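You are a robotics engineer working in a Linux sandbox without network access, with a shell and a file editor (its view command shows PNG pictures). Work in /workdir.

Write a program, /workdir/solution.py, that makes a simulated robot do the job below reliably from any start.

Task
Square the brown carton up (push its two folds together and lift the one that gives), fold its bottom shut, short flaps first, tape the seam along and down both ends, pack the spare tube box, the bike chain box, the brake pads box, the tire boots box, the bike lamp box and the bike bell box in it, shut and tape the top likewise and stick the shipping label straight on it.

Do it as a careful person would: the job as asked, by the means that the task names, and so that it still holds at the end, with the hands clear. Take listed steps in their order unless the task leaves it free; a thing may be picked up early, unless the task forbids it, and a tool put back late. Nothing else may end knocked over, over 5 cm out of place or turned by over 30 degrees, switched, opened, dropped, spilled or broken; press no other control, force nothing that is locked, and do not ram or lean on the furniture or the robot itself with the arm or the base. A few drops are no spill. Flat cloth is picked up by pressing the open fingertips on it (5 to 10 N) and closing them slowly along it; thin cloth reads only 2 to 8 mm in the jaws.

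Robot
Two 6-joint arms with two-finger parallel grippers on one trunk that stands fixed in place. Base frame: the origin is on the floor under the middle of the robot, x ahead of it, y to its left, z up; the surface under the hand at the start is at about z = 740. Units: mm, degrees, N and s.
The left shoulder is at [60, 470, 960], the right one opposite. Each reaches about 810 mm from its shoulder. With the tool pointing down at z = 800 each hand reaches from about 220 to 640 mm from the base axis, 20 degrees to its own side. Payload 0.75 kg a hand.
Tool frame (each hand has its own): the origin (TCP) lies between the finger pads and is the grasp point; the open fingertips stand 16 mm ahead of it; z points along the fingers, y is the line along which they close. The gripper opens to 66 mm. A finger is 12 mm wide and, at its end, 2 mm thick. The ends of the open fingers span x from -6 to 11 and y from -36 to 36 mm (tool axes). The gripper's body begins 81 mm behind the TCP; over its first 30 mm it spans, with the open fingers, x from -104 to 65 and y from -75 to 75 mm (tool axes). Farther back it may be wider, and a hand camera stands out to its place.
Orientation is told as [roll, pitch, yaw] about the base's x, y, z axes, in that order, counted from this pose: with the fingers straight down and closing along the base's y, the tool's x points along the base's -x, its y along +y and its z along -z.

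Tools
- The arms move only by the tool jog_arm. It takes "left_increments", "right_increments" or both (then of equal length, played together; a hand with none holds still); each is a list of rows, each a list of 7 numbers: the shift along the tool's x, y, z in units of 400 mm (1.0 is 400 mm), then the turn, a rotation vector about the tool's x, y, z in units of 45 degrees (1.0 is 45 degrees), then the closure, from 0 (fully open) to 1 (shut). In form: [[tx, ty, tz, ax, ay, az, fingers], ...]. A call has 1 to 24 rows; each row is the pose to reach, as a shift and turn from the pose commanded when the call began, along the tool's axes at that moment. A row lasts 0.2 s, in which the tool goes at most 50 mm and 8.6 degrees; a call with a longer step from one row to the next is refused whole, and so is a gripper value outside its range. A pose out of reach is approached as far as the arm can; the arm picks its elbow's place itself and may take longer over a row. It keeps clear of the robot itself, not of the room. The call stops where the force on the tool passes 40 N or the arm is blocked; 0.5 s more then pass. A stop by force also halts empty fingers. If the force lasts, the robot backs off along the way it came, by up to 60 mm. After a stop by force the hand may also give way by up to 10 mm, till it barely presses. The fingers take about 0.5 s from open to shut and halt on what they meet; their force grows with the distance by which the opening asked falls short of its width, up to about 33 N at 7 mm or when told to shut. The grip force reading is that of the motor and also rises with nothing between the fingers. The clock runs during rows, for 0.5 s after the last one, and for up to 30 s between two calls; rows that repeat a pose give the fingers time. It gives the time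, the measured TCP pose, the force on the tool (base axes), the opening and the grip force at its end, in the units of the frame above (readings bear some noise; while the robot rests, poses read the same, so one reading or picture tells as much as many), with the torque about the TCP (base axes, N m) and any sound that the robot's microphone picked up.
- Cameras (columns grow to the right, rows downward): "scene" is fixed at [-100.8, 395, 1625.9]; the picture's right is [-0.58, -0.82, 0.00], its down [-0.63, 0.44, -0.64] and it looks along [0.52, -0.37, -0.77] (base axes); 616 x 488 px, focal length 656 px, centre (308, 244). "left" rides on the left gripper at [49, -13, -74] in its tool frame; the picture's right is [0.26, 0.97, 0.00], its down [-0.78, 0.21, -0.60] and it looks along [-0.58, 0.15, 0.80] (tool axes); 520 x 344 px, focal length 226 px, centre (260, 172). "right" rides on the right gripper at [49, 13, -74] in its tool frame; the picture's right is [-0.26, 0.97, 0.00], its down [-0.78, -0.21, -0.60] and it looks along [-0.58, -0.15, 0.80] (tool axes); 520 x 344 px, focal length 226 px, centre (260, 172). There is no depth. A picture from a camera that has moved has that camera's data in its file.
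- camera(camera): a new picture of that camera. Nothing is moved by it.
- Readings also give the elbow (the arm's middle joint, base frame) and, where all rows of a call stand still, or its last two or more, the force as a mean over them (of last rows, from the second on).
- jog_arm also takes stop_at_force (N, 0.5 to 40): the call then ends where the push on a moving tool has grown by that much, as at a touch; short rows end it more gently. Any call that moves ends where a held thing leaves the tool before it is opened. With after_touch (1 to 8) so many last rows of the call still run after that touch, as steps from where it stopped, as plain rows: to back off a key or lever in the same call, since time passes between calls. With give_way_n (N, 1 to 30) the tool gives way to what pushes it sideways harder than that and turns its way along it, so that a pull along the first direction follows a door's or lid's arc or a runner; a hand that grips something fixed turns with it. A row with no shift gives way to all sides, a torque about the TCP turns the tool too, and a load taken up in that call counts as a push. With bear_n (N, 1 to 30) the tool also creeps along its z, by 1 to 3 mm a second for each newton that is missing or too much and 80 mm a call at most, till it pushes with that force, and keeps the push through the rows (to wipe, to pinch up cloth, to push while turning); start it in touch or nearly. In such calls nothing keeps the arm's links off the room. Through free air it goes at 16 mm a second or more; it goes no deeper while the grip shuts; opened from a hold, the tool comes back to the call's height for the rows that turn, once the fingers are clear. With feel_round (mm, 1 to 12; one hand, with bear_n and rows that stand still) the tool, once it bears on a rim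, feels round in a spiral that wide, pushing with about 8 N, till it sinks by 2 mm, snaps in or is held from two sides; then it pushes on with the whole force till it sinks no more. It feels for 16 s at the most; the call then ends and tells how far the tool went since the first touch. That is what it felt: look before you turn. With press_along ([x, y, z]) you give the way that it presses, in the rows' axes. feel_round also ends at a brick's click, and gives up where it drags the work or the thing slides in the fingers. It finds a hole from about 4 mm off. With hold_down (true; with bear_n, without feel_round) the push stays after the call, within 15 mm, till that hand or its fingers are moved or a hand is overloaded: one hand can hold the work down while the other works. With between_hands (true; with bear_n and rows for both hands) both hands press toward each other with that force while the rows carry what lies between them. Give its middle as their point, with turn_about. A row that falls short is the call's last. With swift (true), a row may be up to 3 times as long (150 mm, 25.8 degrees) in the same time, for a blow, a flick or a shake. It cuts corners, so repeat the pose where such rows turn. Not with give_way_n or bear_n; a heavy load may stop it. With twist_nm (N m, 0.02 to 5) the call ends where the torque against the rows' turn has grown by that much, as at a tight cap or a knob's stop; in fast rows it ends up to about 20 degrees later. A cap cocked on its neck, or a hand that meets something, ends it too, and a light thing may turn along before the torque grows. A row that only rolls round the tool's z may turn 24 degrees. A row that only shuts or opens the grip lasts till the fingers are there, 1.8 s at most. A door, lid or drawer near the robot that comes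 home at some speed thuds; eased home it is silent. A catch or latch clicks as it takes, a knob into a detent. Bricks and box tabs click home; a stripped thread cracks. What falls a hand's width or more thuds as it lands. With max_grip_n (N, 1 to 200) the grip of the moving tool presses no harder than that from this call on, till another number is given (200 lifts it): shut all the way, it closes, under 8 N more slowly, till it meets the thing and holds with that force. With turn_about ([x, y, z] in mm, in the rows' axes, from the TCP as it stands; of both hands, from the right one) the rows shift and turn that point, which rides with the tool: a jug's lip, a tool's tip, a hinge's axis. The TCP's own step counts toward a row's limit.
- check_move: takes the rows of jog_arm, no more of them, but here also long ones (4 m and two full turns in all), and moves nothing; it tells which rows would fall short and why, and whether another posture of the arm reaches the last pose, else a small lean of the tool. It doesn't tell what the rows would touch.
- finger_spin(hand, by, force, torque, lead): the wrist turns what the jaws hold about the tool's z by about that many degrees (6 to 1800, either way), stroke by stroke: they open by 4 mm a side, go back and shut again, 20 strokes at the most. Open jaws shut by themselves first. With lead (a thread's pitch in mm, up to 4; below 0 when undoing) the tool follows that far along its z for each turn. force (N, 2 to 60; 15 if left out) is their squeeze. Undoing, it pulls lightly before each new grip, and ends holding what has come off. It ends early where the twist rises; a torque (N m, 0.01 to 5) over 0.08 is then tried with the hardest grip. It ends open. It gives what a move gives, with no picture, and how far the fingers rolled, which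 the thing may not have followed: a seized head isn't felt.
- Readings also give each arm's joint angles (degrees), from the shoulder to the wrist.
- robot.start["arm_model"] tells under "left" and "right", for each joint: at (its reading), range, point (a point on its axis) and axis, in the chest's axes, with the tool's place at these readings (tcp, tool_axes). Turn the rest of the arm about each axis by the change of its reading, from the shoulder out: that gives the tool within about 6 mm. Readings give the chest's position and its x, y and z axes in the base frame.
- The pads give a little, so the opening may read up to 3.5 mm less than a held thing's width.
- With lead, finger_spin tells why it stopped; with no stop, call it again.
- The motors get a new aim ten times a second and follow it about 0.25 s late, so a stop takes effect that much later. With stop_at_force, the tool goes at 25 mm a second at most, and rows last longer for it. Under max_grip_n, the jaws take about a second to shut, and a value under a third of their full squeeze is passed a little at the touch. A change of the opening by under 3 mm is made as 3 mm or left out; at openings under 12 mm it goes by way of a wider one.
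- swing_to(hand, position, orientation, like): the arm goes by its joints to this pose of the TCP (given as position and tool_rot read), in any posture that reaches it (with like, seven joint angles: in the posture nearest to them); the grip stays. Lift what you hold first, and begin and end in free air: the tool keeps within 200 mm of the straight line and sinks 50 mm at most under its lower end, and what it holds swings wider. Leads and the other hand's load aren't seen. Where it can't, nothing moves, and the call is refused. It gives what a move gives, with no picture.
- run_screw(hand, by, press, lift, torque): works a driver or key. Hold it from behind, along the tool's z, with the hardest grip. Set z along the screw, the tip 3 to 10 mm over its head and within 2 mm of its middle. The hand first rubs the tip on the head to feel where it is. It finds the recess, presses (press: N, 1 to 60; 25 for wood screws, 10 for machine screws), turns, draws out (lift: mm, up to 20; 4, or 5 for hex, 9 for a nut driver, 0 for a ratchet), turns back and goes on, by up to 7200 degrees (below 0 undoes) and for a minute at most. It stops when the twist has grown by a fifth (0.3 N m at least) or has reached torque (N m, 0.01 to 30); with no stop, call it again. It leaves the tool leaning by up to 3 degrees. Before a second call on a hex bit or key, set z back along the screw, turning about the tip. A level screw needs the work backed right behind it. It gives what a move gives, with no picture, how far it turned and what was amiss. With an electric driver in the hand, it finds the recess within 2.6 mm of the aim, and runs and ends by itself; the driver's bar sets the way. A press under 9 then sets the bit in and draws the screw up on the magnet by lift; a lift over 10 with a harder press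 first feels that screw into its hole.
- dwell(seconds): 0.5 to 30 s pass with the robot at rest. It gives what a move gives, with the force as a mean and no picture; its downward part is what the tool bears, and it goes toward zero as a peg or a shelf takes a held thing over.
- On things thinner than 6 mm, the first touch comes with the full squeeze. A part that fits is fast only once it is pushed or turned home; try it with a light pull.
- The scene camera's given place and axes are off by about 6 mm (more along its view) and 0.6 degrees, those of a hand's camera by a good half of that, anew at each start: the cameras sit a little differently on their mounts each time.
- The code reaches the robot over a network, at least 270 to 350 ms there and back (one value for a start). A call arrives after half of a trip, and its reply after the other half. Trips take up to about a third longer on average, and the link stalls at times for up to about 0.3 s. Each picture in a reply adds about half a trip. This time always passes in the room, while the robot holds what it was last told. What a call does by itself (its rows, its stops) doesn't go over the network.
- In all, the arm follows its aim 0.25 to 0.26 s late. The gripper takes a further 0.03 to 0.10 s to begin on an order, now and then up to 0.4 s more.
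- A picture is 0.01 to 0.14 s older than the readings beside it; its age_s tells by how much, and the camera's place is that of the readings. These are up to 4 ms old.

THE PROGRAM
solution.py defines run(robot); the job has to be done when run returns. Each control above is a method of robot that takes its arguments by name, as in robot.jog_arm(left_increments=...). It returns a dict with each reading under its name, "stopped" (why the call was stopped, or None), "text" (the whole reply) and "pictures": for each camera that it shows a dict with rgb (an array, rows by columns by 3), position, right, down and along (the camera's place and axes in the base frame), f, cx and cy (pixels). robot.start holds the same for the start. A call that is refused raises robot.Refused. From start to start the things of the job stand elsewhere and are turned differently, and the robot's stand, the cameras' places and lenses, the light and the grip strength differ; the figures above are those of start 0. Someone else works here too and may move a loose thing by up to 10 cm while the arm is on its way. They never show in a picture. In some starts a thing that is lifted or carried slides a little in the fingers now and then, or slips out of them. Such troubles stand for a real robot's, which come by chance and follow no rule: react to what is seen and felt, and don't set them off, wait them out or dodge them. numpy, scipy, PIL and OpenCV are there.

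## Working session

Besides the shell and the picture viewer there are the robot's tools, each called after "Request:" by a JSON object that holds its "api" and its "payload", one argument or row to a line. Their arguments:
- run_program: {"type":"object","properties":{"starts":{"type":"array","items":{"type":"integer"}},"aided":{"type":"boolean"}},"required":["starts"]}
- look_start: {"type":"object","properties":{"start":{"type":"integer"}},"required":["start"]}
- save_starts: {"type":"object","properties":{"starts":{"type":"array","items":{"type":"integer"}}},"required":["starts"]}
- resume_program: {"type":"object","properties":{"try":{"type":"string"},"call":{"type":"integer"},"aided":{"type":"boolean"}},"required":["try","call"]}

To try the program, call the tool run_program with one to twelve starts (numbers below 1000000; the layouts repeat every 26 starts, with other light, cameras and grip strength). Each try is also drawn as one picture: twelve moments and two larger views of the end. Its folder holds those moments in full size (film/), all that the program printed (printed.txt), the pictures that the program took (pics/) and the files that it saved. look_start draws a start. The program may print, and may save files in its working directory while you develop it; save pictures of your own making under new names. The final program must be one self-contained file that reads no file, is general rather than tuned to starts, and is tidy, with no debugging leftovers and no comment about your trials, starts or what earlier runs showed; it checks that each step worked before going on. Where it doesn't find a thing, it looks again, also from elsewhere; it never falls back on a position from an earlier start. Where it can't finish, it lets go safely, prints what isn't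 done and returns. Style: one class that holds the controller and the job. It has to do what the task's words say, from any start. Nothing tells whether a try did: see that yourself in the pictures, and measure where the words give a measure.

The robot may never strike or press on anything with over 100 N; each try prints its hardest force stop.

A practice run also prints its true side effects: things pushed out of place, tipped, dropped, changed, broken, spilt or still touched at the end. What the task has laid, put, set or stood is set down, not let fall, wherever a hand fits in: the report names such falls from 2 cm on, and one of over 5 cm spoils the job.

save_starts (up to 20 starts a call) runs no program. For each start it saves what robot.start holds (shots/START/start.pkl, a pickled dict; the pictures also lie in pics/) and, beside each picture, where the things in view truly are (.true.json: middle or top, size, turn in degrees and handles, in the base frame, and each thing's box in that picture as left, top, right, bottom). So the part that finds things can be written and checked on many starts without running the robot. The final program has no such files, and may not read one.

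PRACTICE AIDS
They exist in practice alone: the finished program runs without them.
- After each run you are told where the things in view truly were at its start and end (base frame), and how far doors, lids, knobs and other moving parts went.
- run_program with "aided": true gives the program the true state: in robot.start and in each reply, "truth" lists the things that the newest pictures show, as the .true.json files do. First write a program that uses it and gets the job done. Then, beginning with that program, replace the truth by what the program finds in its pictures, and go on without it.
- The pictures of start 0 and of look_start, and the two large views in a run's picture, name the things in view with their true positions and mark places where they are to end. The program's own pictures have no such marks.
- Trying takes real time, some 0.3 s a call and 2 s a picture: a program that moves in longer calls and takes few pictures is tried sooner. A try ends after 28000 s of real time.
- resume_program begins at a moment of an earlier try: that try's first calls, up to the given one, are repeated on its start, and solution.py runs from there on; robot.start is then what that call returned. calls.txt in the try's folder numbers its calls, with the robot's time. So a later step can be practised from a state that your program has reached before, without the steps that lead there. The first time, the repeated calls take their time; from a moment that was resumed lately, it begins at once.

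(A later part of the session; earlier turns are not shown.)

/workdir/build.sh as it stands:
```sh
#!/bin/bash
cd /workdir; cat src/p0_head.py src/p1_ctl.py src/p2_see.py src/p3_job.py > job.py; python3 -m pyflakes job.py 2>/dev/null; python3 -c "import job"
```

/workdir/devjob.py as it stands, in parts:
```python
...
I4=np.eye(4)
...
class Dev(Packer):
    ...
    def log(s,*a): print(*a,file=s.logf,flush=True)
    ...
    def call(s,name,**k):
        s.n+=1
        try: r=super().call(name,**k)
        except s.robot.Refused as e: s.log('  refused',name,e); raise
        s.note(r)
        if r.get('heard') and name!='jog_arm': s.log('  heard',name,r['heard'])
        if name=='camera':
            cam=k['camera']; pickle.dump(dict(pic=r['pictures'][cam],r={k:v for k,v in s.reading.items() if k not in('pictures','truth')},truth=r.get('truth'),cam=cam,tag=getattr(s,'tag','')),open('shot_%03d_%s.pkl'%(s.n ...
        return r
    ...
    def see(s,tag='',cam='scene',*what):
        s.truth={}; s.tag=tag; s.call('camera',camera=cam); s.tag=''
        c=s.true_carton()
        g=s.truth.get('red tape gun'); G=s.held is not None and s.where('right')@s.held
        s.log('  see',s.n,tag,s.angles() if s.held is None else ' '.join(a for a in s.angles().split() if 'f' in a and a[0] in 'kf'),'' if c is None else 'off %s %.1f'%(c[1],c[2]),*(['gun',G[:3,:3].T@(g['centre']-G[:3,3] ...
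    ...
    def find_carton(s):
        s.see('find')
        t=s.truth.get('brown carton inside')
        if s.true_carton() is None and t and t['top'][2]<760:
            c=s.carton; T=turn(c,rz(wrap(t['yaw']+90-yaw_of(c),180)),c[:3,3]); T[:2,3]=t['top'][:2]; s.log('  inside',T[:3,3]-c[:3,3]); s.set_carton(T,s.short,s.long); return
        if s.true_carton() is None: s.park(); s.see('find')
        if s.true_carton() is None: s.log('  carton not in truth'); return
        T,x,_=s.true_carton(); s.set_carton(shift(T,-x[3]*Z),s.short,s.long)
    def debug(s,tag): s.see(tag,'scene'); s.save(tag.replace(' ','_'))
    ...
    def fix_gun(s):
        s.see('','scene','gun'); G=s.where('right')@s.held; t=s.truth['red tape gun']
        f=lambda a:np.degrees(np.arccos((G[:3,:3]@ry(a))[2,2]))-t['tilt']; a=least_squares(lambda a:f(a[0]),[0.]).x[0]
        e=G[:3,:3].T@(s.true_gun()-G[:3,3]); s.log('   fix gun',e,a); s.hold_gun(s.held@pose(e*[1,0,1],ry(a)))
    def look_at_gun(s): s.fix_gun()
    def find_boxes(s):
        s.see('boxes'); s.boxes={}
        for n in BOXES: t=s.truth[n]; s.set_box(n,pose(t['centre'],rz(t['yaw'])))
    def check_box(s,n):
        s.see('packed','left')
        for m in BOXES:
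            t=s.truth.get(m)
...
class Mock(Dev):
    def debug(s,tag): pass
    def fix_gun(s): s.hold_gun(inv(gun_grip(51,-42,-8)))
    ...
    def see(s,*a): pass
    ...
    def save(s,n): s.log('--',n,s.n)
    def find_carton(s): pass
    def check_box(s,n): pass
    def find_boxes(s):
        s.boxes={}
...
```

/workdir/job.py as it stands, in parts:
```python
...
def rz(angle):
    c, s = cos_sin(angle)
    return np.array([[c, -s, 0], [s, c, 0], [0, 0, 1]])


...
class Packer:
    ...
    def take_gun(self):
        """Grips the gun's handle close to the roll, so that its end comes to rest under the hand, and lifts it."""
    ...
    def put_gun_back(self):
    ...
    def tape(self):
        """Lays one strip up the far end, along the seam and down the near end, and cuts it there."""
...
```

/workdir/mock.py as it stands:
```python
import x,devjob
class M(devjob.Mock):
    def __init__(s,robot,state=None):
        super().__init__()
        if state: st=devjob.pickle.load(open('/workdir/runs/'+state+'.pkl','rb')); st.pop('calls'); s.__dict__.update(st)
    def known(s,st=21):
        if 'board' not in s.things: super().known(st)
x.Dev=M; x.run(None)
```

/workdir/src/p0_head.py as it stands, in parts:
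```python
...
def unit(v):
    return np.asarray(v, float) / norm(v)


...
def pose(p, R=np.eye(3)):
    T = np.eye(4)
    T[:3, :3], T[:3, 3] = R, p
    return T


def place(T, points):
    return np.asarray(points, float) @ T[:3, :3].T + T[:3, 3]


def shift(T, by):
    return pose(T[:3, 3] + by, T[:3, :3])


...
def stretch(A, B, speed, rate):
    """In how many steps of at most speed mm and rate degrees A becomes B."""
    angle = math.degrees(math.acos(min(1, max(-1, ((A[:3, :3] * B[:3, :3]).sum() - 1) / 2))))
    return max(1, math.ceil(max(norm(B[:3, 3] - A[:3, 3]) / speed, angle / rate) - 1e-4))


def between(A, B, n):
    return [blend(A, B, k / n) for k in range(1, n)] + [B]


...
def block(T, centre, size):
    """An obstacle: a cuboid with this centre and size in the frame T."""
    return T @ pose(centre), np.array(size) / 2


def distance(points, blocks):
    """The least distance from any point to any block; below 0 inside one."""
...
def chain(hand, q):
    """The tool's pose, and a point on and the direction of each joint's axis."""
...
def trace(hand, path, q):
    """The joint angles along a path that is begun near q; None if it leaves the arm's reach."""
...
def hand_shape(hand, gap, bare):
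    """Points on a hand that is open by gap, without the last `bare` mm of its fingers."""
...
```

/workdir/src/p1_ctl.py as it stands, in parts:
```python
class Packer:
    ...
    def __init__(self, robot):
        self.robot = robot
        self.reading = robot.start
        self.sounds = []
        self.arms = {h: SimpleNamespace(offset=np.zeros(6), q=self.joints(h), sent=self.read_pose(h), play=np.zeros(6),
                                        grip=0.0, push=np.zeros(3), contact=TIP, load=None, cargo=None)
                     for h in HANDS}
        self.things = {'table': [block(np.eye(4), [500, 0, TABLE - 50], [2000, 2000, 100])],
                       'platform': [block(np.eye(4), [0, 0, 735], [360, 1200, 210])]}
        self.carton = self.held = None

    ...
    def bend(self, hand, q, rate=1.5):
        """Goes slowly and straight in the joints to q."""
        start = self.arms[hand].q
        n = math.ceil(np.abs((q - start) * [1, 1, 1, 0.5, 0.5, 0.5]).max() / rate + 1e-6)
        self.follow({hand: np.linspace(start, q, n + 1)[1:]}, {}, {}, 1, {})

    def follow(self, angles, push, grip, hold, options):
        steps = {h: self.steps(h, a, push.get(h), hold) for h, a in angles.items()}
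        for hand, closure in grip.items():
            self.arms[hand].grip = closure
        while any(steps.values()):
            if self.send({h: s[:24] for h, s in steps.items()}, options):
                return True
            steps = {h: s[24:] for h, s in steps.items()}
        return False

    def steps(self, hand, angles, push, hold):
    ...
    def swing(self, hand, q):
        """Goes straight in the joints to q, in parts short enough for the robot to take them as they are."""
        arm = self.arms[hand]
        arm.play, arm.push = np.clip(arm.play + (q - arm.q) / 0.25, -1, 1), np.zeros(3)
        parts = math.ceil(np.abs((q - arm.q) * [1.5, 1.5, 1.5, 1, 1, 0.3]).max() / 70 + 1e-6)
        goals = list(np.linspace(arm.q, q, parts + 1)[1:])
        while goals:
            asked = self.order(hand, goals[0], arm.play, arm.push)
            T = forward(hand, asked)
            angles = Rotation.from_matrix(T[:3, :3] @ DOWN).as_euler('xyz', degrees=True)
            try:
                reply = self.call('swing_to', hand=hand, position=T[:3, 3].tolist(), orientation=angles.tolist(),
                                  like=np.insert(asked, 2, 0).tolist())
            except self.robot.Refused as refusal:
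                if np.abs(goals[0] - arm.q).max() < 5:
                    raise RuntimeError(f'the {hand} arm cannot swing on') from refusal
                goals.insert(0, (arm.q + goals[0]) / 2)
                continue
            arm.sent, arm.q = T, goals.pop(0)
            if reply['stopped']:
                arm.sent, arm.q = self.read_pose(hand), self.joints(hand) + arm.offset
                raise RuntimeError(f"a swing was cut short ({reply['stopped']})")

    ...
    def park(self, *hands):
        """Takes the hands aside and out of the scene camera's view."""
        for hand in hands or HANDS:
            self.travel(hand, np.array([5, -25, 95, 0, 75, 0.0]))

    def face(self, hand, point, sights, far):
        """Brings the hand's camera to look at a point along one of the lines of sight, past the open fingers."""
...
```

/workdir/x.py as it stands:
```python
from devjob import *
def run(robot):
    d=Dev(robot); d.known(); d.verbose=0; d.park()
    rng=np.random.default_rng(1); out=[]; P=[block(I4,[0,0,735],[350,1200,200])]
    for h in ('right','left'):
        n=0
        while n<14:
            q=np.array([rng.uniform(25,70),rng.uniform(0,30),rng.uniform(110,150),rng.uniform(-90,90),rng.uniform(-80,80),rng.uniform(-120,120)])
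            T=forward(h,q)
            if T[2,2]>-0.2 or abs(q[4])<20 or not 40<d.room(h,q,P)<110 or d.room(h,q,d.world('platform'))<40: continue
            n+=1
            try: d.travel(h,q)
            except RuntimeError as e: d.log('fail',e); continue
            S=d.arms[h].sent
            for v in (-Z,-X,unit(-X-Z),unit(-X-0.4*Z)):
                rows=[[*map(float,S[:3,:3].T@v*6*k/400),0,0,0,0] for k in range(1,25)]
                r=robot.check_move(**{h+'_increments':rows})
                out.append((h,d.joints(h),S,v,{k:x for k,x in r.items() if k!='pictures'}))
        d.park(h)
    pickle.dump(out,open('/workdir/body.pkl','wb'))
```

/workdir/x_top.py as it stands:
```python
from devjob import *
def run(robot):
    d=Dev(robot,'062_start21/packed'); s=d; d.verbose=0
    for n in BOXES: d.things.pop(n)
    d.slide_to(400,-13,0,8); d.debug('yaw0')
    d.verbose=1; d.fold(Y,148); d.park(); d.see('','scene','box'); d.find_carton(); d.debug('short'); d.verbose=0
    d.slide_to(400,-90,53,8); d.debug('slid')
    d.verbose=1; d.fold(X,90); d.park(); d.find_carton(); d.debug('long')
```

```bash
cd /workdir && cat > t5.py <<'E'
from devjob import *
import re
o=pickle.load(open('body.pkl','rb')); C=[]
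for h,q,S,v,r in o:
    m=re.search(r"\(row (\d+): the arm would meet the robot's body; short by ([\d.]+)",r['text'])
    if not m: continue
    k,sh=int(m[1]),float(m[2]); A=trace(h,[shift(S,v*x) for x in np.linspace(0,6*k-sh,8)],q)
    if A is not None: C.append((h,A[-1]))
print(len(C))
def parts(h,q):
    T,P,_=chain(h,q); H=hand_shape(h,66,0)
    return place(T,H),H,np.linspace(P[2],P[3],20),np.linspace(P[3],place(T,[0,0,-108]),6)
D=[parts(*c) for c in C]
def ds(x,d):
    B=[block(I4,[x[0]-200,0,x[1]-100],[400,1200,200])]
    return np.array([distance(d[0],B)-x[2],distance(d[2],B)-x[3],distance(d[3],B)-x[4]])
r=least_squares(lambda x:np.r_[[ds(x,d).min() for d in D],0.02*(x-[175,835,5,35,35])],[175,835,5,35,35],loss='soft_l1',f_scale=3,diff_step=1e-2)
print(r.x); 
B=[block(I4,[r.x[0]-200,0,r.x[1]-100],[400,1200,200])]
for c,d in zip(C,D):
    e=ds(r.x,d); i=np.argmin([distance(p[None],B) for p in d[0]])
    if abs(e.min())>4: print(c[0][0],e,d[1][i],d[0][i],d[2][-1])
E
python3 t5.py
```

```text
66
[189.6 856.9 -18.8  35.  -38.2]
r [-9.5 60.9 87.4] [-125.    25.  -102.6] [ 160.3 -100.8  828.5] [ 147.7 -201.2  952.8]
r [-5.  77.6 94.5] [-37.  75. -81.] [ 165.7 -199.   830.5] [ 123.7 -201.2  969.5]
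r [  6.2 132.3 130.1] [ -4.4 -38.8   7. ] [177.  -55.9 843.2] [ 279.7 -154.9  997.7]
r [  8.2 120.  118.7] [-1. 33. 16.] [179.  -35.6 830.7] [ 216.6 -154.9 1009.5]
r [-4.6 50.6 99.7] [ 30. -75. -81.] [136.6 -94.8 833.5] [ 202.9 -162.5  941.4]
r [-7.4 33.2 83.5] [  30.  -75. -108.] [ 163.3 -239.6  824.3] [  96.  -254.9  925.1]
r [-12.1  39.   84.2] [-125.   25. -145.] [152.9 -73.5 825.9] [ 186.9 -157.6  930.9]
l [-4.7 25.6 70.1] [ 67. -25. -97.] [166.1 249.3 829.7] [178.5 337.7 917.4]
l [-12.1  46.8  70.8] [ 67.  -1. -73.] [156.2 249.8 826. ] [145.7 337.7 938.7]
l [  7.7 113.7 123.9] [  9. -35.  16.] [178.4 155.4 820.8] [317.6 281.8 932.5]
l [  8.   99.8 120.5] [  9. -35.  16.] [178.8 155.4 786.1] [318.  281.8 897.8]
l [  8.3 107.8 121.6] [  9. -35.  16.] [179.1 155.4 807.1] [318.3 281.8 918.7]
l [-7.   0.2 36. ] [  35.   30. -131.] [163.7 259.1 822. ] [126.6 235.6 892.1]
l [-4.8 43.2 65.6] [ 67.  -1. -97.] [165.9 223.9 822.7] [118.2 235.6 935. ]
l [-7.1 44.6 75.4] [  30.   75. -108.] [163.6 327.  820.8] [209.2 333.6 934. ]
l [-20.8  -2.7  65.3] [-125.   -12.5 -145. ] [150.  355.5 814.9] [177.9 243.8 889.1]
l [-10.   43.  105.6] [-125.    25.  -134.4] [155.5 338.  828. ] [171.2 243.8 934.8]
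l [  5.2 137.3 129.8] [ -7.9 -42.6  -2. ] [176.  188.1 842. ] [ 256.6  253.9 1015.5]
l [  6.5 106.1 108.9] [-25.  -61.5 -47. ] [174.6 207.1 844.6] [270.5 253.9 972.4]
l [  6.  122.1 117.9] [-14.7 -50.2 -20. ] [176.7 195.7 840.2] [263.5 253.9 995.5]
l [ -6.3  53.7 111.6] [-125.   25. -145.] [164.5 250.4 815.5] [241.8 272.5 928.5]
l [-10.   77.9 120.3] [-125.    12.5  -92. ] [153.  206.1 828.1] [212.7 272.5 967.3]
```

```bash
cd /workdir && python3 - <<'E'
p='src/p1_ctl.py'; s=open(p).read()
s=s.replace('''            except self.robot.Refused as refusal:
                if np.abs(goals[0] - arm.q).max() < 5:
                    raise RuntimeError(f'the {hand} arm cannot swing on') from refusal
                goals.insert(0, (arm.q + goals[0]) / 2)
                continue''','''            except self.robot.Refused:
                if np.abs(goals[0] - arm.q).max() < 15:
                    self.bend(hand, goals.pop(0), 2)
                else:
                    goals.insert(0, (arm.q + goals[0]) / 2)
                continue''')
s=s.replace("[0, 0, 735], [360, 1200, 210]","[0, 0, 735], [350, 1200, 204]")
open(p,'w').write(s)
E
cp x_top.py x.py; ./build.sh; python3 mock.py | head -3
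```

```text
  plan l (60, 1) 8 ease 9 42 table 0 [  22   63   57 -103  -70   84]
  plan r (45, 1) 7 ease 18 5 platform 0 [ 49  24 142 -27 -46 -26]
  plan l (0, -1) 20 ease 31 22 long flaps 14 [ 17  25 118  90  62 -50]Traceback (most recent call last):
  File "/workdir/mock.py", line 8, in <module>
    x.Dev=M; x.run(None)
             ~~~~~^^^^^^
  File "/workdir/x.py", line 6, in run
    d.verbose=1; d.fold(Y,148); d.park(); d.see('','scene','box'); d.find_carton(); d.debug('short'); d.verbose=0
                 ~~~~~~^^^^^^^
  File "/workdir/job.py", line 773, in fold
    plans = {hand: self.plan_fold(hand, out, marks) for hand, out in sides.items()}
                   ~~~~~~~~~~~~~~^^^^^^^^^^^^^^^^^^
  File "/workdir/job.py", line 757, in plan_fold
    return self.plan(hand, ways, self.world('walls', 'short flaps', *(['long flaps'] if out[0] else [])))
           ~~~~~~~~~^^^^^^^^^^^^^^^^^^^^^^^^^^^^^^^^^^^^^^^^^^^^^^^^^^^^^^^^^^^^^^^^^^^^^^^^^^^^^^^^^^^^^
  File "/workdir/devjob.py", line 55, in plan
    s.log('  plan',hand[0],p.key,'%.0f ease %.0f'%(p.score,ease(A)),*worst,p.q.astype(int)); return p
    ~~~~~^^^^^^^^^^^^^^^^^^^^^^^^^^^^^^^^^^^^^^^^^^^^^^^^^^^^^^^^^^^^^^^^^^^^^^^^^^^^^^^^^^
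  File "/workdir/devjob.py", line 25, in log
    def log(s,*a): print(*a,file=s.logf,flush=True)
                   ~~~~~^^^^^^^^^^^^^^^^^^^^^^^^^^^
BrokenPipeError: [Errno 32] Broken pipe
Exception ignored on flushing sys.stdout:
BrokenPipeError: [Errno 32] Broken pipe
```

Request:
{"api": "resume_program", "payload": {
  "try": "runs/062_start21",
  "call": 414,
  "aided": true
}}

```text
start 21: the program ran to its end; ended at 1111 s after 107 calls; force stops 0; side effects: none; picture: runs/065_start21/film.png
truly, at the start (base frame, mm): brown carton middle [405.0, 35.0, 742.0], turned -90.0 degrees; spare tube box middle [535.0, 345.0, 760.0], turned -4.0 degrees; brown carton inside top [360.0, 35.0, 823.0], turned -90.0 degrees; bike chain box middle [525.0, 240.0, 752.0], turned 3.0 degrees; brake pads box middle [410.0, 350.0, 751.0], turned 5.0 degrees; tire boots box middle [405.0, 245.0, 751.0], turned -6.0 degrees; bike lamp box middle [305.0, 345.0, 757.0], turned -86.0 degrees; bike bell box middle [305.0, 240.0, 759.0], turned -95.0 degrees; shipping label middle [490.0, -500.0, 815.0], turned -90.0 degrees; brown carton back bottom flap middle [314.0, -125.0, 751.0], turned to 0.0 degrees (shut 90.0, open 0.0); brown carton back wall middle [405.0, -125.0, 751.0], turned to 178.0 degrees (shut 90.0, open 0.0); brown carton front bottom flap middle [314.0, 35.0, 742.0], turned to 0.0 degrees (shut 90.0, open 0.0); brown carton left bottom flap middle [318.0, 70.0, 748.0], turned to 0.0 degrees (shut 90.0, open 0.0); brown carton back top flap middle [496.0, -125.0, 751.0], turned to 0.0 degrees (shut 90.0, open 0.0); brown carton left wall middle [405.0, 70.0, 748.0], turned to 2.0 degrees (shut 90.0, open 0.0); brown carton front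 top flap middle [496.0, 35.0, 742.0], turned to 0.0 degrees (shut 90.0, open 0.0)
truly, at the end (base frame, mm): brown carton middle [457.0, -22.0, 792.0], turned -39.0 degrees; brake pads box middle [414.0, 351.0, 751.0], turned 6.0 degrees; tire boots box middle [388.0, -108.0, 829.0], turned 50.0 degrees; shipping label middle [490.0, -500.0, 815.0], turned -90.0 degrees; label feeder middle [516.0, -500.0, 777.0], turned -90.0 degrees
truly, parts that move: brown carton back bottom flap turns from 90 (shut) to 0 (open) degrees: 0 at the start, 0 to 90.4 on the way, 90.1 at the end; brown carton back wall turns from 90 (shut) to 0 (open) degrees: 178 at the start, 91.3 to 178 on the way, 91.3 at the end; brown carton front bottom flap turns from 90 (shut) to 0 (open) degrees: 0 at the start, 0 to 90.4 on the way, 90 at the end; brown carton left bottom flap turns from 90 (shut) to 0 (open) degrees: 0 at the start, 0 to 90.5 on the way, 89.8 at the end; brown carton back top flap turns from 90 (shut) to 0 (open) degrees: 0 at the start, -46.1 to 88.7 on the way, 52.4 at the end; brown carton left wall turns from 90 (shut) to 0 (open) degrees: 2 at the start, 2 to 88.7 on the way, 88.7 at the end; brown carton front top flap turns from 90 (shut) to 0 (open) degrees: 0 at the start, -45.2 to 89.4 on the way, 52.8 at the end; brown carton left top flap turns from 90 (shut) to 0 (open) degrees: -0 at the start, -0 to 145.9 on the way, 88.8 at the end
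```

```bash
cd /workdir && W=330 ./last.sh 4 0.8 150,50,550,370 | grep -v "^  plan"
```

```text
runs/065_start21
resumed 062_start21/packed
  refused swing_to it found no way there; nothing moved
  see 429 find kbf=90 kw=91 lbf=90 ltf=0 lw=88 rbf=95 rtf=0 rw=88 off [ 1.6  3.7 -2.  -1.2] 0.7
  see 430 yaw0 kbf=90 kw=91 lbf=90 ltf=0 lw=88 rbf=95 rtf=0 rw=88 off [ 0.   0.   0.  -1.2] 0.7
SAVED yaw0 call 430
#431 l[401 136 805]e[1 0 1]F[2 -1 -7] r[400 -159 808]e[0 3 4]F[1 0 -4]
#441 l[405 125 880]e[-1 -1 -1]F[-5 4 3] r[398 -143 880]e[1 0 -1]F[-6 -4 3]
#442 l[404 111 882]e[-1 -1 1]F[1 3 -6] r[397 -128 881]e[0 2 0]F[0 -3 -4]
#443 l[405 104 880]e[0 1 0]F[1 4 -4] r[398 -121 880]e[1 0 0]F[-1 -4 -4]
#444 l[407 94 876]e[2 3 0]F[1 4 -3] r[399 -112 875]e[1 -1 -1]F[0 -4 -4]
#445 l[407 83 869]e[2 2 0]F[-6 8 4] r[399 -101 868]e[1 0 -1]F[-6 -8 4]
#446 l[405 80 870]e[0 -1 1]F[-8 7 5] r[399 -97 870]e[0 4 1]F[-1 -3 6]
#447 l[407 66 884]e[3 6 -5]F[2 3 -3] r[401 -83 884]e[2 -4 -5]F[1 -3 -5]
#448 l[407 54 874]e[3 5 -2]F[-5 9 4] r[401 -71 873]e[1 -4 -3]F[-7 -10 3]
#449 l[406 49 858]e[2 0 -1]F[-5 6 4] r[400 -66 859]e[1 1 1]F[-6 -5 5]
#450 l[403 52 842]e[-1 -2 -1]F[-6 5 4] r[398 -71 842]e[-1 2 -1]F[-6 -4 4]
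#451 l[402 61 829]e[-2 -2 -2]F[-4 2 4] r[397 -79 829]e[-2 2 -2]F[-7 -4 4]
#452 l[401 71 821]e[-3 -2 -3]F[-6 3 4] r[396 -90 822]e[-2 2 -3]F[-6 -2 2]
#453 l[405 80 813]e[0 2 -3]F[-7 4 3] r[398 -98 813]e[-1 -1 -3]F[-6 -3 4]
#454 l[405 84 809]e[0 0 -1]F[-9 4 3] r[398 -105 808]e[-1 -2 -2]F[-8 -5 2]
  see 455 held kbf=90 kw=91 fbf=90 lbf=90 ltf=145 lw=88 rbf=95 rtf=151 off [ 0.7 -0.2  0.1 -1.2] 0.6
SAVED held call 455
#457 l[404 60 889]e[0 0 0]F[8 -6 -4] r[398 -78 888]e[-1 1 -1]F[7 8 -4]
#458 l[406 109 941]e[1 1 0]F[9 -7 -3] r[397 -126 940]e[0 0 -1]F[8 6 -3]
  see 461    ('spare tube box', [409.0, -10.0, 764.0], -2.0, 0) ('brake pads box', [414.0, 351.0, 751.0], 6.0, 0) ('tire boots box', [374.0, -7.0, 830.0], -2.0, 0) ('bike lamp box', [380.0, -7.0, 801.0], 178.0, 0) ('bike bell box', [445.0, -8.0, 803.0], -2.0, 0)
  see 462 find  
  see 465 find  
  carton not in truth
  see 466 short  
SAVED short call 466
  see 479 find ktf=-46 kw=91 fbf=90 ftf=-45 ltf=88 lw=88 rbf=95 rtf=92 rw=88 off [ 4.8  3.  -2.6 -1.2] 0.8
  see 480 slid ktf=-46 kw=91 fbf=90 ftf=-45 ltf=88 lw=88 rbf=95 rtf=92 rw=88 off [-0.   0.  -0.  -1.2] 0.8
SAVED slid call 480
#481 l[280 1 805]e[0 1 1]F[3 -5 -8] r[519 -181 804]e[0 -1 0]F[5 2 0]
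  refused swing_to it found no way there; nothing moved
  refused swing_to it found no way there; nothing moved
  refused swing_to it found no way there; nothing moved
#498 l[491 18 843]e[-1 -1 -3]F[11 -6 -7] r[318 -192 846]e[0 0 0]F[-3 -2 -6]
#499 l[483 9 863]e[-1 0 -3]F[12 -6 -8] r[326 -184 867]e[1 -1 0]F[-3 -3 -8]
#500 l[473 -4 875]e[-1 -1 -5]F[13 -6 -9] r[336 -171 879]e[0 -1 -1]F[-3 -3 -9]
#501 l[453 -24 882]e[-8 -5 -3]F[9 -4 -5] r[349 -155 886]e[0 0 1]F[-3 -3 -7]
#502 l[450 -30 882]e[-5 -4 -2]F[11 -6 -5] r[355 -148 884]e[0 0 0]F[-2 -3 -5]
#503 l[445 -36 878]e[-3 -2 -3]F[6 -2 -2] r[361 -139 881]e[0 0 1]F[-8 -6 3]
#504 l[441 -43 873]e[-1 0 -1]F[1 3 -2] r[369 -132 873]e[0 -1 0]F[-7 -7 5]
#505 l[438 -50 883]e[-4 -7 9]F[6 -2 2] r[370 -130 875]e[2 2 1]F[-3 -3 6]
#506 l[439 -49 888]e[11 10 -7]F[6 2 -5] r[381 -117 890]e[-1 -2 -5]F[-8 -7 2]
#507 l[434 -60 883]e[13 8 1]F[1 6 6] r[388 -108 879]e[-1 -2 -3]F[-8 -9 5]
#508 l[427 -66 869]e[7 2 4]F[5 -3 7] r[390 -104 866]e[1 2 2]F[2 0 9]
#509 l[424 -67 848]e[1 -1 -1]F[-2 0 6] r[386 -108 848]e[0 1 0]F[3 2 8]
  see 510 held ktf=88 kw=91 ftf=89 ltf=89 lw=88 rtf=92 off [ 1.7  0.9  0.8 -1.4] 0.7
SAVED held call 510
#512 l[427 -60 892]e[-1 -1 -3]F[2 -3 -5] r[381 -115 894]e[-1 0 -1]F[8 7 -4]
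#513 l[428 -3 936]e[1 0 -1]F[8 -8 -3] r[376 -168 940]e[1 0 0]F[8 5 -3]
  see 517 find  
  see 520 find  
  carton not in truth
  see 521 long  
SAVED long call 521
```

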